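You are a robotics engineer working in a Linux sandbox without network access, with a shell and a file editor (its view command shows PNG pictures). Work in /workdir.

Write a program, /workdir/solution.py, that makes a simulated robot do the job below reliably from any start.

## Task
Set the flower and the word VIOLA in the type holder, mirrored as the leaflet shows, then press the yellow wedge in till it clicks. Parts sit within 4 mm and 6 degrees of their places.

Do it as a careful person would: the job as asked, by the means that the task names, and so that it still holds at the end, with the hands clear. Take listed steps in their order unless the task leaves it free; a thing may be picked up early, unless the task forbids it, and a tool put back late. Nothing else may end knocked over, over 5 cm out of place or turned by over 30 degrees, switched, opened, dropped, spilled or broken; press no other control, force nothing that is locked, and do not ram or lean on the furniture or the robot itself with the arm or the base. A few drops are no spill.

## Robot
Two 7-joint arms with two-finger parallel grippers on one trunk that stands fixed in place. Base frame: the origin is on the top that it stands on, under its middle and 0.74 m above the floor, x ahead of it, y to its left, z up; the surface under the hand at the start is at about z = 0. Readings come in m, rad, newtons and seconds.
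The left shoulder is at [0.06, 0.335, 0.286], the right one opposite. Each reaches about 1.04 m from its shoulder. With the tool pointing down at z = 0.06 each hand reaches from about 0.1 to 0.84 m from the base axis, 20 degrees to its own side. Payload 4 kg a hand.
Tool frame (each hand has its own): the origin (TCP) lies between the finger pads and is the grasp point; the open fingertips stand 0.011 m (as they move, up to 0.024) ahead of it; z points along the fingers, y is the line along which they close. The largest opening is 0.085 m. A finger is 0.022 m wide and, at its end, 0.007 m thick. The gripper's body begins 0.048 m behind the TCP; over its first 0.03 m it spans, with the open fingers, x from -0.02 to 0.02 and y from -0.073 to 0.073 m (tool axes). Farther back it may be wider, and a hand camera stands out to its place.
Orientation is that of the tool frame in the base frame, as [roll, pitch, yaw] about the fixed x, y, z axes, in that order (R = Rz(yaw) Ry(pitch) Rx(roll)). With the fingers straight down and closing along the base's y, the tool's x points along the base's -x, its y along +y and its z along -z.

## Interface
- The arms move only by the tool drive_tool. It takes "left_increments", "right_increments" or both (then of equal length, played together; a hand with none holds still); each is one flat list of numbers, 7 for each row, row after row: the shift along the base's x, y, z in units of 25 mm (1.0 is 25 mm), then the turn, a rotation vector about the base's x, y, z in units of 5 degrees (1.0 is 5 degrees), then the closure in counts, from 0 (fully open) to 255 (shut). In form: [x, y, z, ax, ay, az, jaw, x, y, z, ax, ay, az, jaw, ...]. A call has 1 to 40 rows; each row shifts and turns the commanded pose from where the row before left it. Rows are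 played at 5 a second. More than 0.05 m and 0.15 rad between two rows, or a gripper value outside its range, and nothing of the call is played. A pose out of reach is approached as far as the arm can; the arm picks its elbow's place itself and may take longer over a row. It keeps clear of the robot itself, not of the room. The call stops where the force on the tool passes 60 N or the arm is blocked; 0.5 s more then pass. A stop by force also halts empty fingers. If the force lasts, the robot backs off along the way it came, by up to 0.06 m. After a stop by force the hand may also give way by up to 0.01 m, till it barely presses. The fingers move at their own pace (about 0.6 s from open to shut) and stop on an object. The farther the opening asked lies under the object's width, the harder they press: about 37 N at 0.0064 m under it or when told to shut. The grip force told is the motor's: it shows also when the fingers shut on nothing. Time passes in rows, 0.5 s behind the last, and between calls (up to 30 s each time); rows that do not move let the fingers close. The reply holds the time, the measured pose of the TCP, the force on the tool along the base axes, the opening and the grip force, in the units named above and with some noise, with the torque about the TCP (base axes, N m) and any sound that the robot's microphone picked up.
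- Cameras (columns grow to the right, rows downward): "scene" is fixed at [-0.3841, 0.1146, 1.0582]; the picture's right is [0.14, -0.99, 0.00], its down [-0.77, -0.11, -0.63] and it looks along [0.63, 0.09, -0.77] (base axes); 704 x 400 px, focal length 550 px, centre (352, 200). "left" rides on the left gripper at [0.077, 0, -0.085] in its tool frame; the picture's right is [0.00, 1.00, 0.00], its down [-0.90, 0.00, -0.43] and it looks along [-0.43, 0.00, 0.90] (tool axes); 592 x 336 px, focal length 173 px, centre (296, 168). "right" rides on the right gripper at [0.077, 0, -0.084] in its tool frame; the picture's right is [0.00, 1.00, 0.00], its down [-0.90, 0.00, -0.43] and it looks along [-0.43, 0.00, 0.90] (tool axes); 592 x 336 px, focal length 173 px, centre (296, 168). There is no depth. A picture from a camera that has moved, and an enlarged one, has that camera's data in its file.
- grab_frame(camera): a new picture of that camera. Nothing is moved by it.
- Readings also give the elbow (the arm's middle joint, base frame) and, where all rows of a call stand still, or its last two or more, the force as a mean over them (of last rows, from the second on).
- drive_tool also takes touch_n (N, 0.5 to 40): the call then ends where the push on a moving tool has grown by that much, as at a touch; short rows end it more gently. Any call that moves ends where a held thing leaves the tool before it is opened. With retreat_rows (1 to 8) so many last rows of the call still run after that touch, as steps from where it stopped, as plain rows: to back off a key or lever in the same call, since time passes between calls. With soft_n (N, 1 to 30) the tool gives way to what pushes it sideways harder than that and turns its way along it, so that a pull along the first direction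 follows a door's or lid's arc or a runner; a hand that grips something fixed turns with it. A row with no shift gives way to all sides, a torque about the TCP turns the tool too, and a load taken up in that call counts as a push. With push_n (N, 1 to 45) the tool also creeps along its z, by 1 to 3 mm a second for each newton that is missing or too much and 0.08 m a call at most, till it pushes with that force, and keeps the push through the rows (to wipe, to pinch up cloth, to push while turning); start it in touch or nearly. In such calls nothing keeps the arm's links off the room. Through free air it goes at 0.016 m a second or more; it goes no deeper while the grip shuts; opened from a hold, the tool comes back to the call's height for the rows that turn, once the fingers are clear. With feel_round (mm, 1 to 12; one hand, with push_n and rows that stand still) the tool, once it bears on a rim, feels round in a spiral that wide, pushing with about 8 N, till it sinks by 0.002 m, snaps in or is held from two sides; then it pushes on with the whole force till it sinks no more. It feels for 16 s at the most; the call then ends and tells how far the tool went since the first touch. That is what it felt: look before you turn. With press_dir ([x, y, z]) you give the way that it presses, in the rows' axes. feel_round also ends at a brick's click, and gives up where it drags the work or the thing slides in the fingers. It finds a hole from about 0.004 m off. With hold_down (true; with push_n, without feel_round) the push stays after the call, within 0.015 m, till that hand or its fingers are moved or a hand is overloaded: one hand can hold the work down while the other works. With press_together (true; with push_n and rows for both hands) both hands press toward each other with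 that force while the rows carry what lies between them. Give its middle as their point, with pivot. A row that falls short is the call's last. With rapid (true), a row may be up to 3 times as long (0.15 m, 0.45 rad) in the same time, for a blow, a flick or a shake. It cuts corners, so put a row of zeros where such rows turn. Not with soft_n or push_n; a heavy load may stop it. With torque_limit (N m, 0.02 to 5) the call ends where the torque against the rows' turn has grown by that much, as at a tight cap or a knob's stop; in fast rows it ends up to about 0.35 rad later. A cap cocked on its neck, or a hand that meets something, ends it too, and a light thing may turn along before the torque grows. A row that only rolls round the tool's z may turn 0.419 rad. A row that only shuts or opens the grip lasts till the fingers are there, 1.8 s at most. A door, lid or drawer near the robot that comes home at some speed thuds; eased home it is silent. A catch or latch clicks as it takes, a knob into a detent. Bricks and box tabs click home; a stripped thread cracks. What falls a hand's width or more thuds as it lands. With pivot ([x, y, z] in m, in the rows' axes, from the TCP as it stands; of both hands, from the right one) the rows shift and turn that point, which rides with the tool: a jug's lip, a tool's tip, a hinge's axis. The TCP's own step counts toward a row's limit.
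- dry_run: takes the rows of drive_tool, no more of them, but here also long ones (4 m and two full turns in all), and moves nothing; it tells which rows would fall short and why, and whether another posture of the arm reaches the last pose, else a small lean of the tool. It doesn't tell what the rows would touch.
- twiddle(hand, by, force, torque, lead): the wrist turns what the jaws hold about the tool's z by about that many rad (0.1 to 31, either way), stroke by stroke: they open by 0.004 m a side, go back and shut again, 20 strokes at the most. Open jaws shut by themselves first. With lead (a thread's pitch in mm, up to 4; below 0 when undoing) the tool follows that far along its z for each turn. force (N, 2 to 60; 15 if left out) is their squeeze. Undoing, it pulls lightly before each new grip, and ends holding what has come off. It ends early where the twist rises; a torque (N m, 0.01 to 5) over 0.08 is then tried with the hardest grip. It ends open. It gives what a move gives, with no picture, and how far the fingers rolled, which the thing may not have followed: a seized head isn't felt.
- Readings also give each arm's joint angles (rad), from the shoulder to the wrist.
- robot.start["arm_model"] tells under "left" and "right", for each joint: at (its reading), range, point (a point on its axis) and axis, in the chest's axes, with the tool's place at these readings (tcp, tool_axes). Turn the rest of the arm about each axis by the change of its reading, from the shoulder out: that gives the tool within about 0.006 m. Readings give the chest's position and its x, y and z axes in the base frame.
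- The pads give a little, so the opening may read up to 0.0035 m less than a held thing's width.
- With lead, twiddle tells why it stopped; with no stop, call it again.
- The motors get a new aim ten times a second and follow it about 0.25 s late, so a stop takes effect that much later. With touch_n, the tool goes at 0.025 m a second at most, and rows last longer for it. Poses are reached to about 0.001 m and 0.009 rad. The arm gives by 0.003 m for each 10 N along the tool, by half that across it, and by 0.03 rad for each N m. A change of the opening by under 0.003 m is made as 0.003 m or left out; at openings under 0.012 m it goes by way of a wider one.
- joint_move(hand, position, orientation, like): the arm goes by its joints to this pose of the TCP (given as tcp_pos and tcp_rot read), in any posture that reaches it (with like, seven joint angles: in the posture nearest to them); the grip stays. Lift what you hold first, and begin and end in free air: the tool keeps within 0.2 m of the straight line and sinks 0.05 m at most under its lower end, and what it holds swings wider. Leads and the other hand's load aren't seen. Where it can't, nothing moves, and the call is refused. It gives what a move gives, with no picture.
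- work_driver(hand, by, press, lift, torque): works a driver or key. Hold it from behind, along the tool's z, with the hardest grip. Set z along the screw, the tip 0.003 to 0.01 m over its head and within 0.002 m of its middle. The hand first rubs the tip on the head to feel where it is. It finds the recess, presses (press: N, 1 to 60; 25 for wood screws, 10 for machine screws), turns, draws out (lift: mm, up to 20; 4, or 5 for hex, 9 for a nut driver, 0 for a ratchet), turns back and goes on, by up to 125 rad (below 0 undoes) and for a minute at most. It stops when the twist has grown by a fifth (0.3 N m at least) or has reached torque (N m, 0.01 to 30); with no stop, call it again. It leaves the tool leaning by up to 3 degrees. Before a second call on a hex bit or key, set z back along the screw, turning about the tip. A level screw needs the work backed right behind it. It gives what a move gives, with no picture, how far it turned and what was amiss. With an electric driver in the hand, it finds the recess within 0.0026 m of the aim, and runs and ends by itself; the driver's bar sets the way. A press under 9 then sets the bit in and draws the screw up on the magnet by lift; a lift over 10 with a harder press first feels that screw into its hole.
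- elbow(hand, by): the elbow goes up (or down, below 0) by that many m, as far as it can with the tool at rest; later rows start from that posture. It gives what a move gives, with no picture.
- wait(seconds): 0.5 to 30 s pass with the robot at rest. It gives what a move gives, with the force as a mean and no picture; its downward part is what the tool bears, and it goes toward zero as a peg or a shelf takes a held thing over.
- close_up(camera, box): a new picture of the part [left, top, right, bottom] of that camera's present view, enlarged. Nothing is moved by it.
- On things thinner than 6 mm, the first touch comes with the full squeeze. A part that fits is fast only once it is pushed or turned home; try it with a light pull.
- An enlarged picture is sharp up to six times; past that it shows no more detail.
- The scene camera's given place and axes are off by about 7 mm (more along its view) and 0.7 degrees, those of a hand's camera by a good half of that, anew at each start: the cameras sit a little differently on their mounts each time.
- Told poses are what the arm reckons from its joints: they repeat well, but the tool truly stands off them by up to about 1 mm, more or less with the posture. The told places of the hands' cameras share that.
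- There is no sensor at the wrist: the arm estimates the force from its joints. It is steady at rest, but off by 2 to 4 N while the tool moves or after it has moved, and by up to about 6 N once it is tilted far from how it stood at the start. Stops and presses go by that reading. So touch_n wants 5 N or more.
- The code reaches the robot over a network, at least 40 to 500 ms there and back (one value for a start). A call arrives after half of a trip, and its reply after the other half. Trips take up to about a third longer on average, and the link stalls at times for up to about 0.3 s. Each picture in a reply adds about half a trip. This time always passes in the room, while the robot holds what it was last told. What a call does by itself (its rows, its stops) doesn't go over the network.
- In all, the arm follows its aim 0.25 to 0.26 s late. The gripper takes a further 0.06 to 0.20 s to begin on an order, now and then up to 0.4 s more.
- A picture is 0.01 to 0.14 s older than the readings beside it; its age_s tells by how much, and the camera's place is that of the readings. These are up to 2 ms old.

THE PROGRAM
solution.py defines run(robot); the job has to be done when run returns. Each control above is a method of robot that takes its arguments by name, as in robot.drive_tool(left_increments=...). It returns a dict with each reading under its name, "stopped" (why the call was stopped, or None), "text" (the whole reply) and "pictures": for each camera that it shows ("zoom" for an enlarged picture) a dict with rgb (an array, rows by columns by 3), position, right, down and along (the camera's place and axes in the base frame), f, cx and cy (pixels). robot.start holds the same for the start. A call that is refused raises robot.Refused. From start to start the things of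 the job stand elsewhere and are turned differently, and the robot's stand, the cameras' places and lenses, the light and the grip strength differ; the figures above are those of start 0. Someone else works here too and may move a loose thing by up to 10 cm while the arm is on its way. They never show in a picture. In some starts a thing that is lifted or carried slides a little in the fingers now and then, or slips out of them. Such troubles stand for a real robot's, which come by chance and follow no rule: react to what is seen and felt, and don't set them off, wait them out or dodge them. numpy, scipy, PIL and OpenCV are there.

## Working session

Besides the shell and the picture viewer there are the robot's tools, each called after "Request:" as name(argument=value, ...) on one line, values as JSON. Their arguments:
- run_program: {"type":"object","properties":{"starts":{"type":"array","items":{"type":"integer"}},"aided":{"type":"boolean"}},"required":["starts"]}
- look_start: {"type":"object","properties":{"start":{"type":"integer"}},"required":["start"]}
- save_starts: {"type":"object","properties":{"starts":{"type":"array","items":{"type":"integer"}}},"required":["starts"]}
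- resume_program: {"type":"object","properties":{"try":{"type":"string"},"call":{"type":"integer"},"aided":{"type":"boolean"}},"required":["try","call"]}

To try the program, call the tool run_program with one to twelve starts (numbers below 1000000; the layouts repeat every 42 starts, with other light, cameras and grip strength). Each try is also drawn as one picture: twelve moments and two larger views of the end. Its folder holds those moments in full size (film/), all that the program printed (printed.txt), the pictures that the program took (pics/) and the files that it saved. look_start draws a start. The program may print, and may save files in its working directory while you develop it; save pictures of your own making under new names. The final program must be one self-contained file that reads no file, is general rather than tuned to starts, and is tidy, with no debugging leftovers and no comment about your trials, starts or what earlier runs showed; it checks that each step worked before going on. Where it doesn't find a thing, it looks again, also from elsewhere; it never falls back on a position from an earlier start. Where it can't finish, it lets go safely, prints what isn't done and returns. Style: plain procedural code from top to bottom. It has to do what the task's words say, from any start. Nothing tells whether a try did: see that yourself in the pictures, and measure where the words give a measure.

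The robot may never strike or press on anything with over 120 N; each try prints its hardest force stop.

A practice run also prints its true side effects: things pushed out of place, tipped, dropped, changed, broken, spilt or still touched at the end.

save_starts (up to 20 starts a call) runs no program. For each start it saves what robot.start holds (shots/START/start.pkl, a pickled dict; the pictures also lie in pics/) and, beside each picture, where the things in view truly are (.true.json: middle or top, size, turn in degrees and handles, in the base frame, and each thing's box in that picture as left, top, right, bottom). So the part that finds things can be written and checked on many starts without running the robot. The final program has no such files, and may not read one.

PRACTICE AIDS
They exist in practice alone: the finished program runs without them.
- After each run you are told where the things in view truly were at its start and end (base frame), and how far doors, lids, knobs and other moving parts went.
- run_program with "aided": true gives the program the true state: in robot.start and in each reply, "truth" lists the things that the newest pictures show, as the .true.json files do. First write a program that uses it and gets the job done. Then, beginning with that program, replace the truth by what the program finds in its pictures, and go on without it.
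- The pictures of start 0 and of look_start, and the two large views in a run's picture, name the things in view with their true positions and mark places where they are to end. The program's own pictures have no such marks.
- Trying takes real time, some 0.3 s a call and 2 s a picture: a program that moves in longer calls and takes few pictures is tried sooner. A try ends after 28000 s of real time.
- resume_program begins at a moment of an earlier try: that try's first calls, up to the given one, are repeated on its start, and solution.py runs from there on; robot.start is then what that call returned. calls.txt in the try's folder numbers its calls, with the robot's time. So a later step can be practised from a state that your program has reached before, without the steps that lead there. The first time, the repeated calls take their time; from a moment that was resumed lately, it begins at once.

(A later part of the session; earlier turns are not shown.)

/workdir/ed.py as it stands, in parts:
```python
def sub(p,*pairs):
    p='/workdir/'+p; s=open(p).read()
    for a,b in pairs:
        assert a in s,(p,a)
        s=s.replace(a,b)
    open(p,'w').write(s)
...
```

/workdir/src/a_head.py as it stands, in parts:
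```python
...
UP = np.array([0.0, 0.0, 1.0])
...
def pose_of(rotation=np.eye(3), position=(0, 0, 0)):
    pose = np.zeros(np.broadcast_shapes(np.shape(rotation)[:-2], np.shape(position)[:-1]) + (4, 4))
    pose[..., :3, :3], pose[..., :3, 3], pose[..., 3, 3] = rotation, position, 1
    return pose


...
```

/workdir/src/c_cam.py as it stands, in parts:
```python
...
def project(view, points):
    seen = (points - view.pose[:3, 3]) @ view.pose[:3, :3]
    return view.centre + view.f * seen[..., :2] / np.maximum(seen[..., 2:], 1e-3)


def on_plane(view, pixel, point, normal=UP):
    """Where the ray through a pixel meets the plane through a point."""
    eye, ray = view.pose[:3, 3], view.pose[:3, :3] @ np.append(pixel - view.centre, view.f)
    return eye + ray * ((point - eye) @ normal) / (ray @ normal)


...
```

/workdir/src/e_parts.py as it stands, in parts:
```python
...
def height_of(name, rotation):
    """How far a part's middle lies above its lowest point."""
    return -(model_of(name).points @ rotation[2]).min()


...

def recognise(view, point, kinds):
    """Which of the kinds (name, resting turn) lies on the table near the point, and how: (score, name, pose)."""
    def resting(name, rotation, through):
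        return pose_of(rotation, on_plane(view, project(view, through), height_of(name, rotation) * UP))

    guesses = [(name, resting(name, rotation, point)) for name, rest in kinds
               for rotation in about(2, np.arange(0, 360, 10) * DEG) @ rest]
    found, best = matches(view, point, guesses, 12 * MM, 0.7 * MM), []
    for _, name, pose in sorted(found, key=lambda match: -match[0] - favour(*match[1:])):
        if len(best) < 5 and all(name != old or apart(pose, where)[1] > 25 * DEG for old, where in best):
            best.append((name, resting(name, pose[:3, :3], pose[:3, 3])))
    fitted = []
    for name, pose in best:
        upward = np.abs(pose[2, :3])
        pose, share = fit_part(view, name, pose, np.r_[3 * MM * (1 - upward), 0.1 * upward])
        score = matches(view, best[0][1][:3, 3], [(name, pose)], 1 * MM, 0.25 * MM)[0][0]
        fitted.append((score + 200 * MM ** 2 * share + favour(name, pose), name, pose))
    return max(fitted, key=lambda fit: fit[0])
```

```bash
cd /workdir; cat src/f_holder* src/z_dev*; cat sm.py lg.sh v5.py v1.py ed.py; ls runs | tail -30
```

```text
# ---------------------------------------------------------------- finding the holder

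def holder_solids(margin=0.0):
    """The holder's plate and its four walls."""
    boxes = [((0, 0, 7.5), (99, 35, 7.5)), ((0, 19.5, 21), (79, 4, 5.5)), ((0, -19.5, 21), (79, 4, 5.5)),
             ((73.5, 0, 21), (5.5, 15, 5.5)), ((-73.5, 0, 21), (5.5, 15, 5.5))]
    if JOB.holder is None:
        return []
    return [solid(JOB.holder @ pose_of(position=middle), half, margin) for middle, half in np.array(boxes) * MM]


def holder_edges():
    """The edges of the holder's walls, brass stop and plate: along it (x from, x to, y, z) and across it (x, y, z)."""
    along = [(-100, 100, 23.6, 26.7), (-100, 100, 25, 16), (-85, 85, 15.7, 27), (-85, 85, 14.3, 16),
             (68, 79.3, 14.6, 27), (-125, 125, 35.3, 15.8), (-125, 125, 35.5, 1.9)]
    across = [(68.3, 17, 27), (79.1, 17, 27), (-68.8, 17, 27), (-79.7, 26, 27), (99.1, 42, 15.8), (-99.1, 42, 15.8)]
    return np.concatenate([pieces((start, side * y, z), (end, side * y, z), int((end - start) / 12) + 1)
                           for start, end, y, z in along for side in (-1, 1)]
                          + [pieces((x, -y, z), (x, y, z), 6) for x, y, z in across]) * MM


def mark_scores(view, poses):
    """For each pose of the holder, how many spots show their due colour, less how many do not.

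    The spots lie on the brass stop, on and beside the white dot and on the letters already set.
    """
    seen, light = materials(view), view.rgb.min(2)
    brass, covered = np.isin(seen, WARM) | (view.rgb[..., 0] > 220), np.zeros(seen.shape, np.uint8)
    if JOB.held:
        covered = cv2.dilate(sketch(covered, view, JOB.held.name, view.tool @ JOB.held.pose), disc(3))
    marks = [(grid((70, 77), (-12, 0, 12), [RIM / MM]) * MM, np.where(brass, 0 if JOB.set else 1, -1)),
             (grid((87, 91), (-2, 2), [17]) * MM, np.where(light > 1.5 * np.median(light), 1, -1)),
             (grid((90, 93), (-10, 10), [17]) * MM, np.where(brass, -1, 0))]
    marks += [(apply(slot_of(name), model_of(name).strokes), np.where(seen == RED, 1, -1))
              for name in JOB.set if FACES[name]]
    scores = np.zeros(len(poses))
    for points, gains in marks:
        points = points.reshape(-1, 3)
        points = points[in_sight(view, apply(JOB.holder, points) + 0.5 * MM * UP, holder_solids())]
        scores += sample(gains * (covered == 0), project(view, apply(poses, points))).sum(1)
    return scores


def fit_holder(view, shift, turns, least):
    """Lay the holder on a picture, up to this shift and by one of these turns from where it was; tells whether it fits.

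    The marks give the rough place and have to reach the least score; the edges give the exact place.
    The faint ends alone do not tell the place along the channel, so that is kept when no mark is in view.
    """
    start, steps = JOB.holder, np.arange(-shift, shift + 0.1 * MM, 1 * MM)
    offsets = pose_of(about(2, turns)[:, None], grid(steps, steps, [0]).reshape(-1, 3)).reshape(-1, 4, 4)
    scores = mark_scores(view, start @ offsets)
    marked = scores.max() > 2.5
    likely = offsets[scores > scores.max() - 3 if marked else np.abs(offsets[:, 0, 3]) < 0.1 * MM]
    JOB.holder = start @ likely[len(likely) // 2]
    in_hand = [part_solid(JOB.held.name, view.tool @ JOB.held.pose)] if JOB.held else []
    edges, size = holder_edges(), pixel_size(view, start[:3, 3])
    edges = edges[in_sight(view, apply(JOB.holder, edges.mean(1)) + 0.5 * MM * UP, holder_solids() + in_hand)]
    ends = np.array([(-STOP, 0, 0), (STOP, 0, 0)])
    handicaps = np.linalg.norm(apply(likely, ends) - ends, axis=2).sum(1) / (2 * MM)
    rough = best_on_edges(view, edges, start @ likely, max(0.8 * MM / size, 1), handicaps)
    pose, share = fit_edges(view, edges, rough, np.array([2 * marked, 2, 0, 0, 0, 20]) * MM, 1.5 * MM / size)
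    JOB.share = share, scores.max()
    fits = share > 0.35 and scores.max() >= least
    JOB.holder = pose if fits else start
    return fits


def refit_holder(view):
    """Measure the holder anew, near to where it was; tells whether it is still there."""
    return fit_holder(view, 10 * MM, np.arange(-2, 3) * DEG, -4)


def find_holder(view):
    """Seek the holder in a wide picture as a dark bar on the table, then measure it in an enlarged one."""
    step = 5 * MM
    spots = grid(np.arange(-0.1, 0.8, step), np.arange(-0.8, 0.8, step), [FLOOR])[:, :, 0]
    pixels = project(view, spots)
    on_table = sample(materials(view) == TABLE, pixels) * (on_map(JOB.to_tall, spots) > 0)
    light = np.log(sample(view.rgb[..., 1], pixels) + 6)
    around = cv2.GaussianBlur(light * on_table, (0, 0), 10) / (cv2.GaussianBlur(on_table, (0, 0), 10) + 1e-3)
    dark = np.float32(np.clip(around - light, -0.4, 0.4) * on_table)
    offsets, yaws = grid(*[np.arange(-24, 25) * step] * 2, [0])[:, :, 0], np.arange(0, 180, 4) * DEG
    scores = np.array([cv2.filter2D(dark, -1, np.float32((np.abs(offsets @ about(2, yaw)) < (0.1, 0.036, 1)).all(2)))
                       for yaw in yaws])
    which, row, column = np.unravel_index(scores.argmax(), scores.shape)
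    before, JOB.holder = JOB.holder, pose_of(about(2, yaws[which]), spots[row, column] * [1, 1, 0])
    close = look_at(view.hand, JOB.holder[:3, 3], 0.42)
    turns = np.arange(-8, 9, 2) * DEG
    if fit_holder(close, 28 * MM, np.r_[turns, turns + np.pi], 2.5) and fit_holder(close, 2 * MM, turns / 8, 2.5):
        return True
    JOB.holder = before
    return False

# ================= DEV ONLY
import pickle as _pk, time as _tm, warnings as _wn
_wn.simplefilter('ignore',UserWarning)
_LOG=[]; _OUT=None
_NM={'flower':'flower block','wedge':'yellow wedge','holder':'type holder',**{c:f'letter {c.lower()} block' for c in 'VIOLATF'}}
def dbg(*a):
    if _OUT: print('%6.1f'%JOB.reading['t'],*a,file=_OUT,flush=True)
def _wrap(name,show=None,pre=None):
    f=globals()[name]
    def g(*a,**k):
        if pre: dbg('>',name,pre(*a,**k))
        t=_tm.process_time(); r=f(*a,**k)
        if show:
            try: dbg(name,show(r,*a,**k),'cpu %.1f'%(_tm.process_time()-t) if _tm.process_time()-t>2 else '')
            except Exception as e: dbg(name,'dbgerr',repr(e))
        return r
    globals()[name]=g
def _ps(T):
    if T is None: return None
    return '(%.1f %.1f %.1f|%.1f %.1f %.1f)'%(*(T[:3,3]*1000),*Rotation.from_matrix(T[:3,:3]).as_euler('xyz',degrees=True))
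def _pv(T):
    return '(%.1f %.1f %.1f|%.1f %.1f %.1f)'%(*(T[:3,3]*1000),*Rotation.from_matrix(T[:3,:3]).as_rotvec(degrees=True))
def _tr(name,pose):
    t=_TR.get(_NM[name])
    if t is None or pose is None: return ''
    yaw=(np.degrees(np.arctan2(pose[1,1],pose[0,1]))-90-t['yaw']+90)%180-90
    return 'TE(%.1f %.1f|%.1f) z%.1f'%(*((pose[:2,3]-t['centre'][:2])*1000),yaw,t['centre'][2]*1000)
def _look(r,hand,box=None):
    r.truth=_TR.copy(); r.t=JOB.reading['t']; r.gap=gap_of(hand); r.name='%d%s'%(len(_LOG),hand[0]); r.reading={k:v for k,v in JOB.reading.items() if k.startswith(('left','right')) or k=='t'}
    r.ctx={k:_pk.loads(_pk.dumps(getattr(JOB,k,None))) for k in ('places','holder','set','held')}; r.who=_who(); _LOG.append(r); return r.name,r.who
def _who():
    import sys; f=sys._getframe(); n=[]
    while f: n.append(f.f_code.co_name); f=f.f_back
    return [x for x in n if x not in ('g','_who','_look','look','look_at')][0]
_TR={}
class _Rob:
    def __init__(s,r): s._r=r
    def __getattr__(s,n):
        f=getattr(s._r,n)
        if n in('start','Refused'): return f
        def g(**k):
            try: r=f(**k)
            except s._r.Refused as e: dbg('REFUSED',n,e); raise
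            if 'truth' in r and r.get('pictures'): _TR.clear(); _TR.update({t['name']:t for t in r['truth']})
            ex=[l[:170] for l in r['text'].split('\n') if 'joints allow' not in l and 'times; it has' not in l and 'every row is' not in l and 'changed by as much' not in l and 'taken' not in l and l and not l.startswith(('left_','right_','t:','chest','truth'))]
            if ex: dbg('   TEXT',n,ex)
            if n=='joint_move':
                dq=np.array(r[k['hand']+'_joint angles'])-k['like']
                if np.abs(dq).max()>0.15: dbg('   DQ',dq.round(2))
            return r
        return g
def _tilt(T): return round(np.degrees(np.arccos(min(1,-T[2,2])))*np.sign(T[2,0]))
def _sh(): return [_pv(x) if np.ndim(x)==2 else round(float(x),2) for x in JOB.share]
_wrap('look',_look)
_wrap('drive',lambda r,h,goal,*a,**k:(h[0],'z%.1f'%(goal[2,3]*1000),'err',((tool_pose(h)-goal)[:3,3]*1000).round(1).tolist(),'F',JOB.reading[h+'_contact_force'],'gap',gap_of(h),'STOP' if JOB.reading['stopped'] else '',k))
_wrap('set_jaws',lambda r,h,g:(h[0],round(g*1000,1),gap_of(h),JOB.reading[h+'_finger_force']))
_wrap('travel',lambda r,h,q:(h[0],r,q.round(2).tolist(),_ps(tool_pose(h))))
_wrap('route',lambda r,h,q,a:None if r is None else len(r))
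_wrap('calibrate',lambda r,h:(h,r,_pv(between(MOUNT,JOB.mounts[h]))))
_wrap('next_move',lambda m,n:'NOPLAN' if m is None else (n,m.hand,'sets' if m.sets else 'BLIND' if m.grip.blind else 'STAGE',round(m.grip.width*1000),_tilt(m.start@m.grip.pose),_tilt(m.goal@m.grip.pose),_ps(m.start),_ps(m.goal),round(float(m.cost),1)))
_wrap('take',lambda r,n,m:(n,r))
_wrap('seat',lambda r,m:r)
_wrap('set_down',lambda r,m:r)
_wrap('lower',lambda r,g:round(r*1000,1))
_wrap('measure_held',lambda r:(_sh(),_tr(JOB.held.name,tool_pose(JOB.held.hand)@JOB.held.pose)))
_wrap('fit_holder',lambda r,*a:(r,_sh(),_ps(JOB.holder),_tr('holder',JOB.holder)))
_wrap('seen_set',lambda r,v,n,l:(n,bool(r),_sh(),_tr('holder',JOB.holder)))
_wrap('recognise',lambda r,v,p,k:(r[1],len(k),round(r[0]*1e6),round(float(agreement(v,r[1],r[2])),2),round(float(fit_part(v,r[1],r[2],np.zeros(6))[1]),2)))
_ident=identify
def identify(view,point,yellow):
    old=dict(JOB.places); r=_ident(view,point,yellow)
    dbg('identify',(point[:2]*1000).round().tolist(),yellow,r,[(n,_ps(p),round(float(agreement(view,n,p)),2),_tr(n,p)) for n,p in JOB.places.items() if old.get(n) is not p])
    return r
for _n in ('put_aside','review','inspect','let_go','press_wedge','search'): _wrap(_n,None,lambda *a:a)
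_DROP=False; _TOP=True
_lower=lower; _dropped=set()
def lower(goal):
    name=JOB.held.name; rng=np.random.default_rng(int(JOB.robot.start['pictures']['scene']['rgb'].sum())%100000+LINE.index(name))
    if _DROP and name not in _dropped and on_holder(goal[:3,3]) and rng.random()<0.45:
        _dropped.add(name); hand=JOB.held.hand; low=goal@np.linalg.inv(JOB.held.pose)
        drive(hand,shifted(low,np.r_[rng.normal(0,0.006,2),rng.uniform(0.04,0.08)])); dbg('> FORCEDROP')
        set_jaws(hand,JOB.held.grip.width+0.008); set_jaws(hand,0)
    if _TOP and not _dropped and LINE.index(name)>=2+int(JOB.robot.start['pictures']['scene']['rgb'].sum())%5 and on_holder(goal[:3,3]):
        _dropped.add(name); hand=JOB.held.hand; low=goal@np.linalg.inv(JOB.held.pose)
        drive(hand,shifted(low,JOB.holder[:3,:3]@np.r_[rng.uniform(0.022,0.045),rng.normal(0,0.003),0.075]))
        drive(hand,shifted(JOB.aims[hand],-UP*rng.uniform(0.025,0.043))); dbg('> FORCEDROP')
        set_jaws(hand,JOB.held.grip.width+0.008); rise(hand,0.135); set_jaws(hand,0); return 0.08
    return _lower(goal)
_SHIFT=False
_next=next_move; _shifted=set()
def next_move(name):
    rng=np.random.default_rng(int(JOB.robot.start['pictures']['scene']['rgb'].sum())%100000+7*LINE.index(name))
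    if _SHIFT and name not in _shifted and rng.random()<0.4:
        _shifted.add(name); a=rng.choice([0,np.pi,rng.uniform(0,6.3),rng.uniform(0,6.3)]); d=rng.uniform(0.015,0.08); t=rng.choice([0,rng.uniform(-0.2,0.2)])
        JOB.holder=JOB.holder@twist([d*np.cos(a),d*np.sin(a),0,0,0,t]); dbg('> SHIFTED',round(d*np.cos(a)*1000),round(d*np.sin(a)*1000),round(t/DEG))
    return _next(name)
_run=run
def run(robot):
    global _OUT
    _OUT=open('out.txt','w')
    try: _run(_Rob(robot))
    finally: dbg('END cpu',round(_tm.process_time())); _pk.dump((_LOG,robot.start,{k:v for k,v in vars(JOB).items() if k!='robot'}),open('log.pkl','wb'))
# short per-run summary
last=None
import sys,re,glob
for pat in sys.argv[1:]:
  for d in sorted(glob.glob(f'/workdir/runs/{pat}*'),key=lambda d:int(d.split('start')[1])):
    o=[]
    try: lines=open(d+'/out.txt').read().replace('np.','').split('\n')
    except FileNotFoundError: continue
    for l in lines:
        m=re.match(r"\s*([\d.]+) +(.*)",l)
        if not m: continue
        t,l=m.groups()
        if 'NOPLAN' in l: o.append(' NOPLAN')
        elif l.startswith(('plan','next_move')):
            a=re.match(r"\w+ \('(\w+)', '(\w)\w+', '(\w+)', (\d+), (-?\d+), (-?\d+)",l).groups()
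            o.append(f"\n  {float(t):.0f}:{a[0][0]}" if not o or last!=a[0] else f" {float(t):.0f}:"); last=a[0]
            o.append(f"[{a[1]}{'' if a[3]=='28' else 'x'} {a[4]}"+('' if a[2]=='sets' else ' BLIND'+a[3] if a[2]=='BLIND' else '>'+a[5])+']')
        elif 'left the tool' in l: o.append(' SLIP')
        elif l.startswith('take') and 'False' in l: o.append(' notake')
        elif l.startswith('lower'): o.append(' h'+l.split()[1])
        elif l.startswith('seat') and 'False' in l: o.append(' noseat')
        elif l.startswith('set_down') and 'False' in l: o.append(' nodown')
        elif l.startswith('fit_holder (False'): o.append(' NOFIT')
        elif l.startswith('seen_set'):
            a=re.search(r"\[\S+ (\S+),",l)
            o.append((' ok' if ', True' in l else ' MISFIT')+(f'({a[1]})' if a else ''))
        elif l.startswith('measure_held'):
            a=re.search(r"'\((\S+) (\S+) (\S+)\|(\S+) (\S+) (\S+)\)",l); v=[float(x) for x in a.groups()]
            if max(map(abs,v[:3]))>2 or max(map(abs,v[3:]))>4: o.append(f' slid({v[0]},{v[2]},{v[4]:.0f})')
        elif 'REFUSED' in l: o.append(' REFUSED')
        elif l.startswith('travel') and 'False' in l: o.append(' notravel')
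        elif 'DQ' in l and o and 'SLIP' not in o[-1]: o.append(' DQ')
        elif l.startswith('> ') and 'search' not in l: o.append(' >'+l.split()[1])
        elif 'TEXT' in l: o.append(' {'+l[l.index('['):][:50]+'}')
        elif l.startswith('END'): o.append(f' END t{t} cpu{l.split()[-1]}')
    s=''.join(o)
    s=re.sub(r"\n  \d+:(\w)\[(\w) (-?\d+)\] h(\S+) ok\((\S+)\)(?=\n)",r" \1\2\3:\4/\5",s)
    print(d.split('/')[-1],s)
#!/bin/bash
# compact log: lg.sh run from to
awk -v a=${2:-0} -v b=${3:-99999} '$1+0>=a && $1+0<=b' /workdir/runs/$1/out.txt | grep -v -e 'route 1' -e set_jaws -e "look (" -e '> search' -e recognise | sed -e 's/np\.//g; s/float32//g; s/float64//g; s/'"'"'//g; s/True_/True/' | grep -v -E 'drive.*, , \{\}\)' | cut -c1-${W:-200}
from v1 import *
L=restore(sys.argv[1]); a,b=map(float,sys.argv[2:4]); ims=[]
who=sys.argv[4].split(',') if len(sys.argv)>4 else None
for i,v in enumerate(L[:-1]):
    if a<=v.t<=b and (who is None or v.who in who):
        c=L[i+1].ctx; im=np.clip(v.rgb*1.3,0,255).astype(np.uint8)
        if v.who=='measure_held':
            im=draw(v,v.ctx['held'].name,v.tool@v.ctx['held'].pose,z=1,col=(0,255,0))
            if c['held'] is not None: im=draw(v,c['held'].name,v.tool@c['held'].pose,im,z=1)
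        elif v.who in('check_holder','find_holder','inspect'): im=hov(v,c['holder'],z=1)
        else:
            for n,p in c['places'].items():
                if between(v.pose,p)[2,3]>0.04: im=draw(v,n,p,im,z=1)
        cv2.putText(im,'%s %s %.0f'%(v.name,v.who,v.t),(3,16),0,0.6,(255,255,0),2); ims.append(im)
print(len(ims)); montage(ims[:12],3,'m.png',0.75)
from t3 import *
def setctx(v):
    for k,x in v.ctx.items(): setattr(JOB,k,pickle.loads(pickle.dumps(x)))
    JOB.reading=dict(v.reading)
def draw(v,name,pose,im=None,z=2,col=(0,0,255),gain=1.3):
    if im is None: im=cv2.resize(np.clip(v.rgb*gain,0,255).astype(np.uint8),None,fx=z,fy=z,interpolation=cv2.INTER_CUBIC)
    m=model_of(name)
    for e in project(v,apply(pose,m.edges.reshape(-1,3))).reshape(-1,2,2): cv2.line(im,*[tuple(np.int32((p*z-0.5)*16)) for p in e],col,1,shift=4)
    for o in m.relief[1]: cv2.polylines(im,[np.int32((project(v,apply(pose,o))*z-0.5)*16)],True,col,1,shift=4)
    return im
if __name__=='__main__':
    L=restore(sys.argv[1]); ims=[]
    for i,v in enumerate(L):
        if v.who=='measure_held' and len(ims)<4:
            h=v.ctx['held']; h2=L[i+1].ctx['held']; print(v.rgb.shape,v.f)
            im=draw(v,h.name,v.tool@h.pose,z=1,col=(0,255,0)); ims.append(draw(v,h.name,v.tool@h2.pose,im,z=1))
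    montage(ims,2,'m.png')
    ims=[]
    for i,v in enumerate(L):
        if v.who=='check_holder' and len(ims)<6: ims.append(hov(v,L[i+1].ctx['holder'],z=1))
    montage(ims,2,'m2.png')
def sub(p,*pairs):
    p='/workdir/'+p; s=open(p).read()
    for a,b in pairs:
        assert a in s,(p,a)
        s=s.replace(a,b)
    open(p,'w').write(s)
def between(p,a,b,new):
    p='/workdir/'+p; s=open(p).read(); i=s.index(a); j=s.index(b,i+1) if b else len(s)
    open(p,'w').write(s[:i]+new+s[j:])
028_start75
028_start76
028_start77
028_start78
028_start79
028_start80
028_start81
028_start82
028_start83
028_start92
029_start93
029_start94
029_start95
029_start96
029_start97
029_start98
030_start100
030_start101
030_start102
030_start103
030_start104
030_start105
030_start98
030_start99
031_start106
031_start107
031_start108
031_start109
031_start110
031_start111
```

```bash
cd /workdir; python sm.py 031 | sed -E 's/>inspect( ok\([^)]*\)){7}/>inspect7/; s/>inspect( ok\([^)]*\))*/>insp/g' | cut -c1-600; ls runs/031_start106 runs/031_start110
```

```text
031_start106  fl0:-0.9/0.0 Vl0:-0.3/-0.32
  132:I[l 0] >FORCEDROP noseat notravel NOFIT NOFIT notravel NOFIT NOFIT NOFIT >let_go END t253.6 cpu21
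031_start107  fl-10:-0.9/0.0 Vr0:-0.9/-0.0 Ir0:-0.4/0.0 Or0:-0.5/-0.0 Lr0:-0.3/-0.0 Al0:-0.5/-1.32
  226:w[l -40>50] h0.9 269:[l 0] >FORCEDROP noseat NOFIT NOFIT notravel NOFIT NOFIT >let_go END t370.4 cpu37
031_start108  fr0:-0.3/-0.0 Vl-20:-0.1/0.38 Il0:-0.8/-0.0 Ol0:-0.5/-0.02 Ll-10:0.2/-0.35
  204:A[r -10] >FORCEDROP noseat 241:[l 10] h-0.7 ok(-0.0)
  283:w[r -40>50] h1.2 327:[l 0] h0.8 ok(0.0) >press_wedge {['heard: snap']} >insp7 >let_go END t378.1 cpu28
031_start109  fl0:-0.1/0.0
  68:V[r 0] slid(0.0,-3.0,3) h0.7 ok(-0.0) Ir0:0.1/-0.66 Ol0:0.1/0.0 Ll0:0.1/0.0 Al0:0.5/0.0
  219:w[l 0>0] h0.1 243:[r -40>50] SLIP notravel nodown 274:[lx 0>0] h0.1 311:[l -40>50] h1.6 350:[l 0] >FORCEDROP noseat 376:[lx 0 BLIND45] notake 391:[lx 0 BLIND45] notake 405:[lx 0 BLIND45] notake 419:[lx 0 BLIND45] notake 433:[lx -15 BLIND45] notake 447:[lx 15 BLIND45] notake 469:[rx 0 BLIND45] notake 479:[rx 0 BLIND45] notake 482:[lx 0 BLIND45] notake 498:[lx 0 BLIND45] notake 510:[lx 0 BLIND45] notake 522:[rx 0 BLIND45] notake 547:[lx 30 BLIND45] notake 570:[lx -30 BLIND45] notake NOPLAN 583:[lx 0 BLIND45] notake 601:[lx -15 BLIND45] notake 614:[rx 0 BLIND45] notake 624:[rx 0 BLIND45] no
031_start110  fl0:0.3/0.0 Vl-10:-0.5/0.0 Il0:0.1/-0.64 Or30:-0.7/-0.9
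  178:L[l 10] >FORCEDROP noseat NOFIT NOFIT NOFIT 254:[rx 0 BLIND45] notake NOFIT NOFIT NOFIT 303:[rx 0 BLIND45] notake NOFIT NOFIT NOFIT 350:[rx 0 BLIND45] notake NOFIT NOFIT NOFIT 396:[rx 0 BLIND45] notake NOFIT NOFIT NOFIT 442:[lx 0 BLIND45] notake NOFIT NOFIT NOFIT 490:[rx 0 BLIND45] notake NOFIT NOFIT NOFIT 546:[lx 0 BLIND45] notake NOFIT NOFIT NOFIT 602:[rx -15 BLIND45] NOFIT notake NOFIT NOFIT NOFIT 648:[lx -15 BLIND45] notake NOFIT NOFIT NOFIT 698:[rx 15 BLIND45] notake NOFIT NOFIT NOFIT 753:[lx 15 BLIND45] notake NOFIT NOFIT NOFIT 802:[lx 15 BLIND45] notake NOFIT NOFIT NOFIT 858:[lx -
031_start111  fr-10:-0.9/0.0 Vr0:-0.7/-0.0
  111:I[l 0] DQ h0.1 ok(-0.0)
  152:O[r -10] >FORCEDROP noseat 190:[lx 15 BLIND45] notake notravel NOFIT NOFIT notravel NOFIT NOFIT >let_go END t285.9 cpu22
runs/031_start106:
calls.txt
film
film.png
log.pkl
out.txt
pics
printed.txt
solution.py

runs/031_start110:
calls.txt
film
film.png
log.pkl
out.txt
pics
printed.txt
solution.py
```

```bash
cd /workdir; W=230 ./lg.sh 031_start109 350 410; echo ------; W=230 ./lg.sh 031_start106 150 260 | head -60
```

```text
 350.2 set_down True 
 350.2 next_move (wedge, left, sets, 28, 0, 0, (400.0 250.0 14.8|0.0 0.0 -90.0), (238.3 -3.6 31.0|-0.0 0.0 174.3), 0.9) 
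 350.2 travel (r, True, [0.0, -0.3, 0.0, 1.2, 0.0, 1.7, 0.0], (341.4 -328.5 618.0|-180.0 -30.8 0.3)) 
 350.2 route 2 
 354.6 travel (l, True, [0.21, 0.38, 0.0, 2.11, -0.0, 0.65, -1.78], (399.8 256.1 115.6|179.9 -0.3 89.8)) 
 354.6 identify [399.0, 248.0] True None [(wedge, (399.6 250.4 14.8|-0.0 -0.0 89.9), 1.0, TE(-0.4 1.4|-0.1) z15.0)]
 358.4 drive (l, z35.8, err, [0.4, -0.3, 0.3], F, [-0.6, 1.0, 2.3], gap, 0.037, , {touch_n: 7}) 
 361.4 take (wedge, True) 
 361.4 travel (r, True, [0.0, -0.3, 0.0, 1.2, 0.0, 1.7, 0.0], (341.5 -328.5 618.0|-180.0 -30.8 0.3)) 
 364.5 travel (l, True, [1.06, 0.41, 0.0, 1.98, -0.0, 0.75, -0.96], (244.2 -4.1 131.6|-179.9 0.0 -5.7)) 
 364.5 measure_held ([0.91, (1.5 -0.0 -0.5|-0.0 -0.0 0.0)], TE(0.7 0.7|0.4) z111.0) 
 364.5 fit_holder (True, [0.65, 16.39], (179.8 1.6 0.0|-0.0 0.0 174.8), TE(0.8 0.6|0.8) z14.0) 
 367.0 > FORCEDROP
 371.0 seat False 
 371.0 travel (r, True, [0.0, -0.3, 0.0, 1.2, 0.0, 1.7, 0.0], (341.4 -328.5 618.0|-180.0 -30.9 0.3)) 
 375.9 travel (l, True, [0.0, -0.1, 0.0, 1.35, 0.0, 1.9, 0.0], (313.7 328.8 493.9|-179.9 0.6 -0.1)) 
 375.9 fit_holder (True, [0.78, 29.55], (181.9 3.3 -0.0|-0.0 0.0 174.2), TE(2.9 2.3|0.2) z14.0) 
 375.9 fit_holder (True, [0.78, 29.03], (181.9 3.3 -0.0|-0.0 0.0 174.2), TE(2.9 2.3|0.2) z14.0) 
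 375.9 identify [188.0, -42.0] True None [(wedge, (191.6 -28.7 13.8|90.0 0.0 -172.9), 0.97, TE(-13.4 -28.7|52.0) z58.0)]
 375.9 next_move (wedge, left, BLIND, 45, 0, 0, (191.6 -28.7 13.8|-0.0 0.0 174.2), (191.6 -28.7 13.8|-0.0 0.0 174.2), 2.7) 
 380.3 travel (r, True, [0.0, -0.3, 0.0, 1.2, 0.0, 1.7, 0.0], (341.4 -328.5 618.0|-180.0 -30.8 0.3)) 
 385.4 travel (l, True, [1.22, 0.44, 0.0, 1.98, -0.0, 0.72, 0.45], (190.1 -34.8 118.8|-179.8 0.2 -95.7)) 
 385.4 take (wedge, False) 
 385.4 identify [216.0, 54.0] True None []
 385.4 travel (r, True, [0.0, -0.3, 0.0, 1.2, 0.0, 1.7, 0.0], (341.4 -328.5 618.0|-180.0 -30.8 0.3)) 
 391.1 travel (l, True, [0.0, -0.1, 0.0, 1.35, 0.0, 1.9, 0.0], (313.4 328.9 494.6|-179.8 0.4 0.0)) 
 391.1 fit_holder (True, [0.77, 29.31], (181.3 3.5 -0.0|-0.0 0.0 174.1), TE(2.3 2.5|0.1) z14.0) 
 391.1 fit_holder (True, [0.77, 30.16], (181.3 3.5 -0.0|-0.0 0.0 174.1), TE(2.3 2.5|0.1) z14.0) 
 391.1 identify [187.0, -42.0] True None [(wedge, (191.1 -28.6 13.8|90.0 0.0 -173.4), 0.97, TE(-13.9 -28.6|63.4) z58.0)]
 391.1 next_move (wedge, left, BLIND, 45, 0, 0, (191.1 -28.6 13.8|-0.0 0.0 174.1), (191.1 -28.6 13.8|-0.0 0.0 174.1), 2.7) 
 391.1 travel (r, True, [0.0, -0.3, 0.0, 1.2, 0.0, 1.7, 0.0], (341.4 -328.5 618.0|-180.0 -30.8 0.3)) 
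 399.1 travel (l, True, [1.22, 0.44, 0.0, 1.98, -0.0, 0.72, 0.45], (190.4 -34.9 118.9|-179.9 0.3 -95.7)) 
 399.1 take (wedge, False) 
 399.1 identify [216.0, 54.0] True None []
 399.1 travel (r, True, [0.0, -0.3, 0.0, 1.2, 0.0, 1.7, 0.0], (341.4 -328.5 618.0|-180.0 -30.8 0.3)) 
 405.0 travel (l, True, [0.0, -0.1, 0.0, 1.35, 0.0, 1.9, 0.0], (313.1 329.7 494.5|180.0 0.3 0.3)) 
 405.0 fit_holder (True, [0.8, 30.71], (181.0 3.6 -0.0|-0.0 0.0 174.2), TE(2.0 2.6|0.2) z14.0) 
 405.0 fit_holder (True, [0.8, 30.38], (181.0 3.6 -0.0|-0.0 0.0 174.2), TE(2.0 2.6|0.2) z14.0) 
 405.0 identify [187.0, -42.0] True None [(wedge, (190.7 -28.7 13.8|90.0 0.0 -173.5), 0.97, TE(-14.3 -28.7|62.2) z58.0)]
 405.0 next_move (wedge, left, BLIND, 45, 0, 0, (190.7 -28.7 13.8|-0.0 0.0 174.2), (190.7 -28.7 13.8|-0.0 0.0 174.2), 2.7) 
 405.0 travel (r, True, [0.0, -0.3, 0.0, 1.2, 0.0, 1.7, 0.0], (341.4 -328.5 618.0|-180.0 -30.8 0.3)) 
------
 152.3 travel (l, True, [0.83, 0.36, 0.0, 2.06, -0.0, 0.71, 0.29], (300.8 67.5 131.7|-179.9 0.0 -63.8)) 
 152.3 measure_held ([0.78, (-0.5 -0.0 0.5|0.0 0.0 -0.0)], TE(0.2 -0.4|0.1) z109.0) 
 152.3 fit_holder (True, [0.58, 19.86], (295.2 78.5 0.0|0.0 -0.0 -63.5), TE(0.2 -1.5|0.5) z14.0) 
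 157.0 > FORCEDROP
 162.7 seat False 
 162.7 travel (r, True, [0.0, -0.3, 0.0, 1.2, 0.0, 1.7, 0.0], (341.5 -328.9 618.1|179.9 -31.0 0.0)) 
 169.0 travel (l, True, [0.0, -0.1, 0.0, 1.35, 0.0, 1.9, 0.0], (313.0 328.7 494.3|179.9 0.5 -0.3)) 
 169.0 fit_holder (True, [0.81, 5.44], (296.0 78.8 -0.0|0.0 -0.0 -64.2), TE(1.0 -1.2|-0.2) z14.0) 
 169.0 fit_holder (True, [0.81, 6.02], (296.0 78.8 -0.0|0.0 -0.0 -64.2), TE(1.0 -1.2|-0.2) z14.0) 
 169.0 identify [-223.0, -195.0] True None []
 173.7 travel (l, True, [0.0, -0.3, 0.0, 1.2, 0.0, 1.7, 0.0], (341.8 328.7 618.4|-179.9 -31.0 0.2)) 
 173.7 route None 
 173.7 route None 
 173.7 route None 
 173.7 route None 
 173.7 route None 
 173.7 route None 
 173.7 travel (r, False, [0.0, -0.1, 0.0, 1.35, 0.0, 1.9, 0.0], (341.5 -328.9 618.1|179.8 -31.0 0.0)) 
 173.7 travel (r, True, [0.0, -0.3, 0.0, 1.2, 0.0, 1.7, 0.0], (341.5 -328.9 618.1|179.8 -31.0 0.0)) 
 176.6 travel (l, True, [0.7, -0.1, 0.0, 1.7, 0.0, 1.7, 0.0], (229.8 185.0 389.5|179.8 9.0 -40.3)) 
 176.6 fit_holder (True, [0.65, 4.0], (295.2 79.2 0.0|0.0 0.0 -64.5), TE(0.2 -0.8|-0.5) z14.0) 
 176.6 fit_holder (True, [0.65, 4.0], (295.2 79.2 0.0|0.0 0.0 -64.5), TE(0.2 -0.8|-0.5) z14.0) 
 181.1 travel (l, True, [0.0, -0.3, 0.0, 1.2, 0.0, 1.7, 0.0], (341.3 328.6 619.0|179.7 -31.1 0.1)) 
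 183.9 travel (r, True, [0.7, -0.1, 0.0, 1.7, 0.0, 1.7, 0.0], (230.3 -185.3 389.8|179.9 9.1 40.2)) 
 183.9 fit_holder (False_, [0.19, -23.57], (35.0 35.0 0.0|0.0 0.0 100.0), TE(-260.0 -45.0|-16.0) z14.0) 
 183.9 identify [-253.0, -173.0] True None []
 190.4 travel (r, True, [0.0, -0.3, 0.0, 1.2, 0.0, 1.7, 0.0], (341.2 -329.4 618.7|-179.9 -30.9 -0.2)) 
 192.8 travel (l, True, [-0.5, -0.2, 0.0, 1.7, 0.0, 1.8, 0.0], (219.1 415.6 414.8|179.8 9.0 28.7)) 
 192.8 fit_holder (False_, [0.43, -9.36], (305.0 95.0 0.0|0.0 0.0 120.0), TE(10.0 15.0|4.0) z14.0) 
 197.1 travel (l, True, [0.0, -0.3, 0.0, 1.2, 0.0, 1.7, 0.0], (341.5 328.4 618.3|-179.7 -30.9 0.0)) 
 197.1 route None 
 197.1 route None 
 197.1 route None 
 197.1 route None 
 197.1 route None 
 197.1 route None 
 197.1 travel (r, False, [-0.5, -0.2, 0.0, 1.7, 0.0, 1.8, 0.0], (341.4 -329.1 618.2|-179.9 -30.9 -0.1)) 
 197.1 travel (r, True, [0.0, -0.3, 0.0, 1.2, 0.0, 1.7, 0.0], (341.4 -329.1 618.2|-179.9 -30.9 -0.1)) 
 202.5 travel (l, True, [0.5, 0.1, 0.0, 1.6, 0.0, 2.0, 1.5], (225.5 237.7 401.5|148.2 2.3 -115.1)) 
 202.5 fit_holder (True, [0.75, 3.74], (294.6 79.4 -0.0|0.0 -0.0 -64.1), TE(-0.4 -0.6|-0.1) z14.0) 
 202.5 fit_holder (True, [0.75, 3.4], (294.6 79.4 -0.0|0.0 -0.0 -64.1), TE(-0.4 -0.6|-0.1) z14.0) 
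 209.8 travel (l, True, [0.0, -0.3, 0.0, 1.2, 0.0, 1.7, 0.0], (341.7 328.6 618.3|-180.0 -31.1 0.0)) 
 209.8 route 2 
 216.4 travel (r, True, [0.5, 0.1, 0.0, 1.6, 0.0, 2.0, 1.5], (225.6 -237.8 401.7|-148.0 2.2 115.3)) 
 216.4 fit_holder (False_, [0.07, -20.3], (110.0 -325.0 0.0|0.0 0.0 136.0), TE(-185.0 -405.0|20.0) z14.0) 
 216.4 identify [-256.0, -180.0] True None []
 216.4 route 2 
 226.0 travel (r, True, [0.0, -0.3, 0.0, 1.2, 0.0, 1.7, 0.0], (341.2 -328.5 618.5|180.0 -30.9 0.2)) 
 231.3 travel (l, True, [0.3, -0.2, 0.0, 1.9, 0.0, 1.6, -1.5], (230.9 275.4 352.2|-171.1 0.6 68.6)) 
 231.3 fit_holder (False_, [0.52, -2.97], (300.0 95.0 0.0|0.0 0.0 120.0), TE(5.0 15.0|4.0) z14.0) 
 238.7 travel (l, True, [0.0, -0.3, 0.0, 1.2, 0.0, 1.7, 0.0], (341.4 328.4 617.8|-180.0 -31.0 0.2)) 
 244.1 travel (r, True, [0.3, -0.2, 0.0, 1.9, 0.0, 1.6, -1.5], (230.9 -276.0 352.1|170.9 0.8 -68.8)) 
 244.1 fit_holder (False_, [0.18, -14.83], (290.0 70.0 0.0|0.0 0.0 128.0), TE(-5.0 -10.0|12.0) z14.0) 
 244.1 > let_go ()
 244.1 travel (l, True, [0.0, -0.3, 0.0, 1.2, 0.0, 1.7, 0.0], (341.5 328.4 617.7|-180.0 -31.0 0.2)) 
 251.9 travel (r, True, [0.0, -0.3, 0.0, 1.2, 0.0, 1.7, 0.0], (341.5 -328.6 617.9|-179.8 -31.1 0.1)) 
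 251.9 travel (l, True, [0.0, -0.3, 0.0, 1.2, 0.0, 1.7, 0.0], (341.5 328.4 617.7|-180.0 -31.0 0.2)) 
 251.9 travel (r, True, [0.0, -0.3, 0.0, 1.2, 0.0, 1.7, 0.0], (341.5 -328.6 617.9|-179.8 -31.1 0.1)) 
 253.6 END cpu 21
```

```bash
cd /workdir; python v5.py 031_start109 365 400; cp m.png m2.png; python v5.py 031_start106 155 260
```

```text
13
21
```

View /workdir/m2.png

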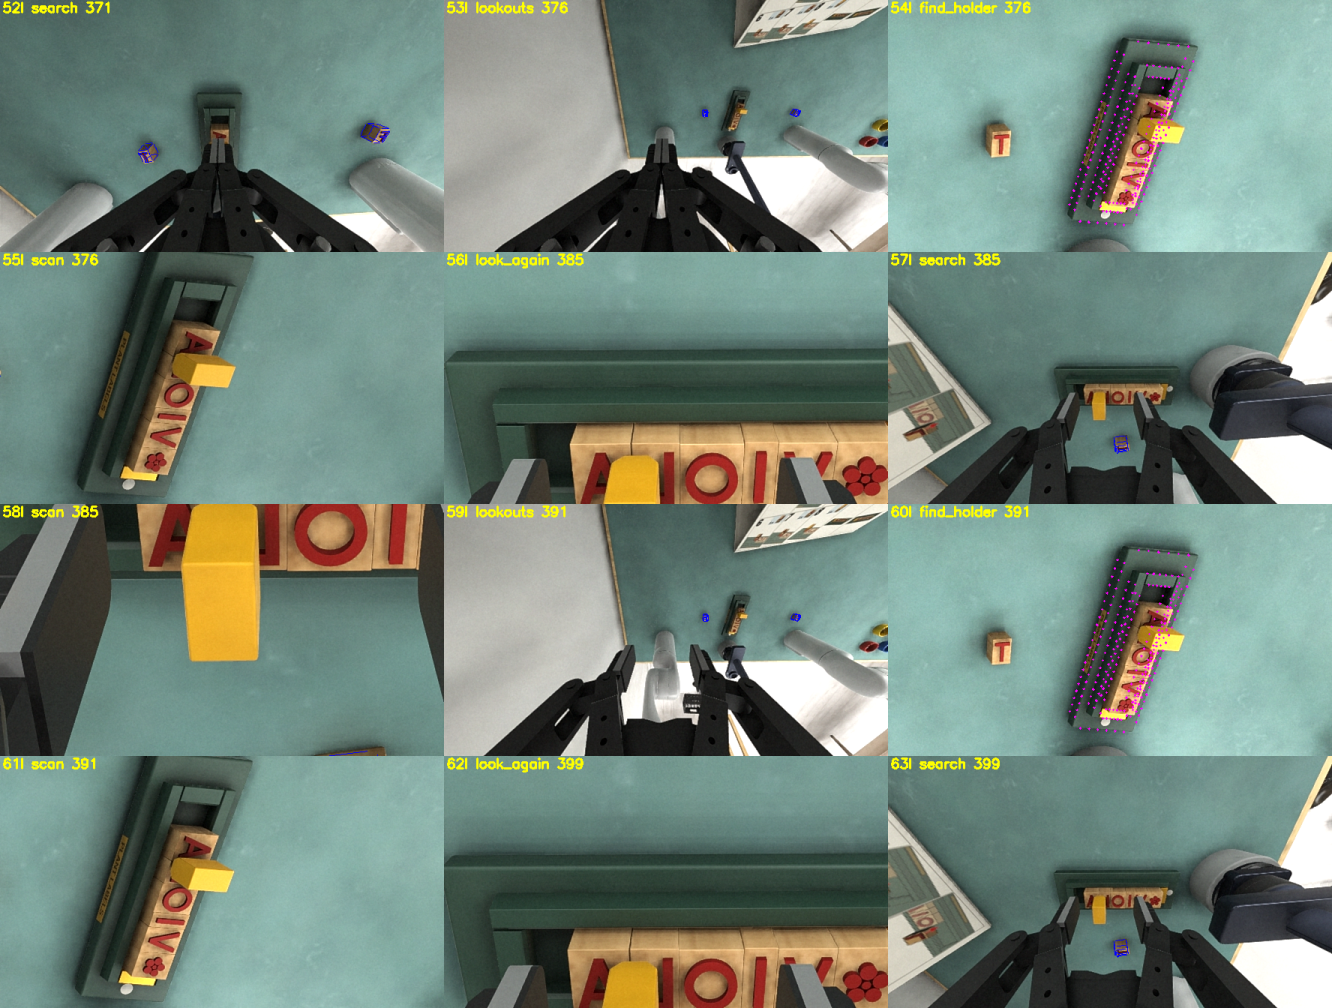

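View /workdir/m.png

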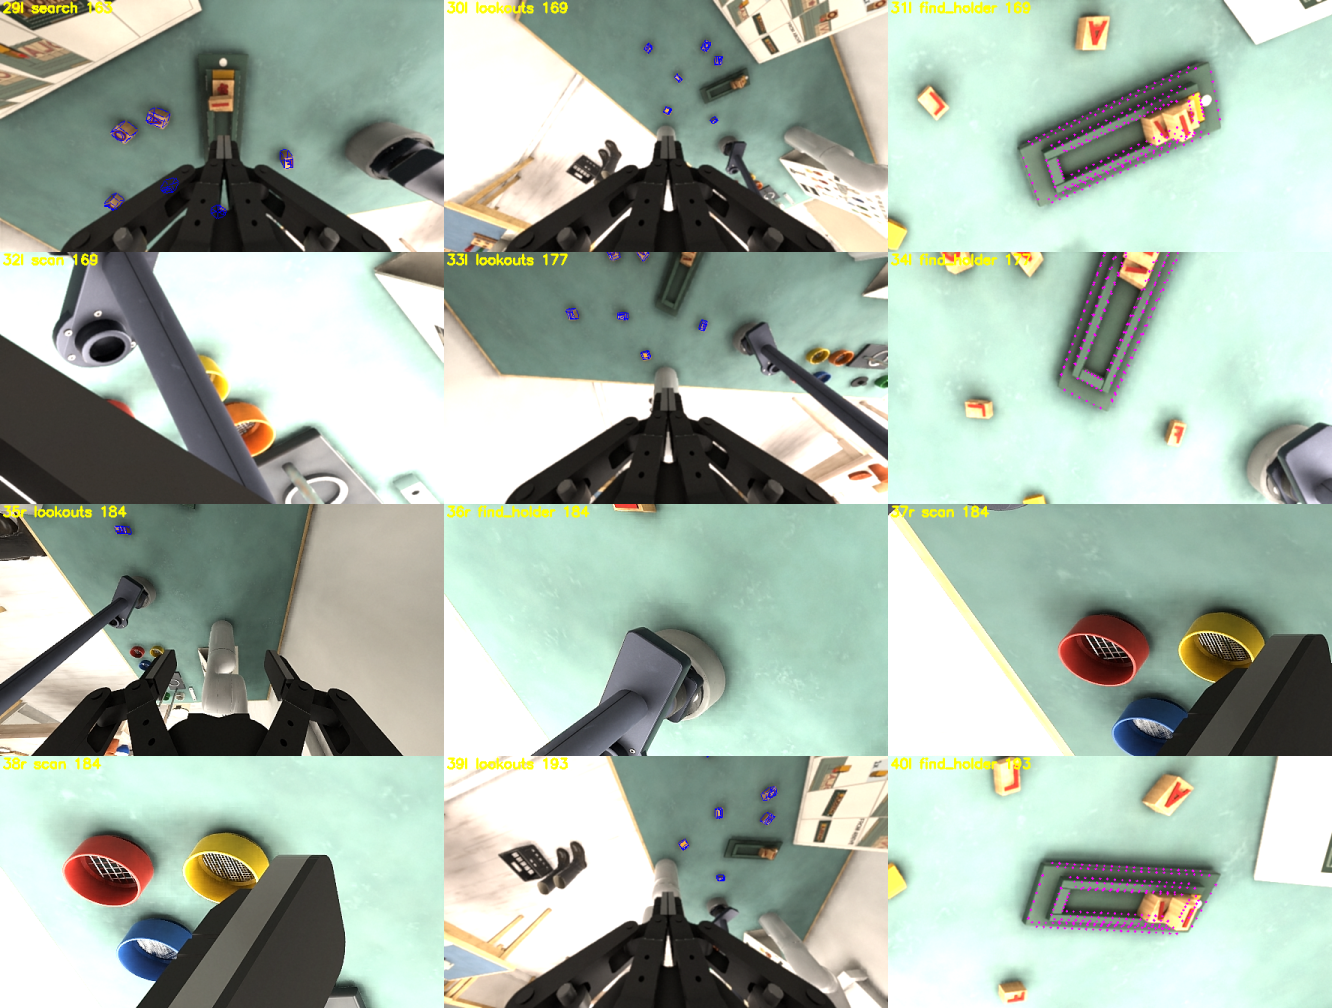

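```bash
cd /workdir; cp -r src /tmp/src_bak5; cat t3.py | head -50; python - <<'P'
from ed import *
sub('src/e_parts.py',
('''def recognise(view, point, kinds):
    """Which of the kinds (name, resting turn) lies on the table near the point, and how: (score, name, pose)."""
    def resting(name, rotation, through):
        return pose_of(rotation, on_plane(view, project(view, through), height_of(name, rotation) * UP))
''','''def recognise(view, point, kinds, level=0.0):
    """Which of the kinds (name, resting turn) lies on a level near the point, and how: (score, name, pose)."""
    def resting(name, rotation, through):
        return pose_of(rotation, on_plane(view, project(view, through), (level + height_of(name, rotation)) * UP))
'''))
P
```

```text
from dev import *
PAL=np.array([[0,90,90],[220,170,110],[255,0,0],[255,255,0],[60,60,60]],np.uint8)
def overlay(v,name,pose,half=50,z=3):
    c=project(v,pose[:3,3]).astype(int); im=cv2.resize(np.clip(v.rgb*1.3,0,255).astype(np.uint8),None,fx=z,fy=z,interpolation=cv2.INTER_CUBIC)
    m=model_of(name)
    for e in project(v,apply(pose,m.edges.reshape(-1,3))).reshape(-1,2,2): cv2.line(im,*[tuple(np.int32((p*z-0.5)*16)) for p in e],(0,0,255),1,shift=4)
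    for o in m.relief[1]: cv2.polylines(im,[np.int32((project(v,apply(pose,o))*z-0.5)*16)],True,(0,255,255),1,shift=4)
    im=cv2.copyMakeBorder(im,*[half*z]*4,0); return im[c[1]*z:(c[1]+2*half)*z,c[0]*z:(c[0]+2*half)*z]
if __name__=='__main__':
  ims=[]; rng=np.random.default_rng(0); E=[]
  kinds=[(n,np.eye(3)) for n in WIDTHS]+[('wedge',about(1,-90*DEG))]
  for s in S13:
    L=restore(f'013_start{s}'); JOB.tints={}
    V=[v for v in L if v.f<200]; learn_tint(V[1]); learn_tint(V[3]); T=truth(s); out=[]
    for v in L:
        if getattr(v,'what','') in NM:
            tp=true_pose(T[v.what]); t=time.time()
            name,pose,q=recognise(v,tp[:3,3]+np.r_[rng.normal(0,.003,2),0],kinds); t=time.time()-t
            d=(pose-tp)[:3,3]*1000; a=apart(pose,tp)[1]/DEG
            if name in 'IO': a=min(a,180-a)
            F=JOB.fitted; nxt=[f for f in F[1:] if not(f[1]==name and (name in 'IO' or apart(f[2],pose)[1]<0.3))]
            mg=1-nxt[0][0]/F[0][0] if nxt else 1
            E.append((name,*d[:2],a,q,F[0][3],mg,t))
            if name!=NM[v.what] or a>3 or np.hypot(*d[:2])>6: print(s,v.what,name,d.round(1),round(a,1),round(q,2),[(f[1],round(f[4]*1e6),round(f[3],2)) for f in F])
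            if s in (0,4,9,11): ims.append(overlay(v,name,pose,42,2))
  for n in HALF:
    A=np.array([e[1:] for e in E if e[0]==n]); print(n,'dxy rms',np.sqrt((A[:,:2]**2).mean(0)).round(1),'ang max',A[:,2].max().round(1),'q',A[:,3].min().round(2),A[:,3].mean().round(2),'share',A[:,4].min().round(2),'margin',A[:,5].min().round(3),A[:,5].mean().round(3),'t',A[:,6].mean().round(2))
  montage(ims,9,'m.png')
def hov(v,pose,z=2,gain=1.6,E=None):
    im=cv2.resize(np.clip(v.rgb*gain,0,255).astype(np.uint8),None,fx=z,fy=z,interpolation=cv2.INTER_CUBIC)
    for e in project(v,apply(pose,(holder_edges() if E is None else E).reshape(-1,3))).reshape(-1,2,2): cv2.circle(im,tuple(np.int32((e.mean(0)*z-0.5)*16)),20,(255,0,255),-1,shift=4)
    return im
```

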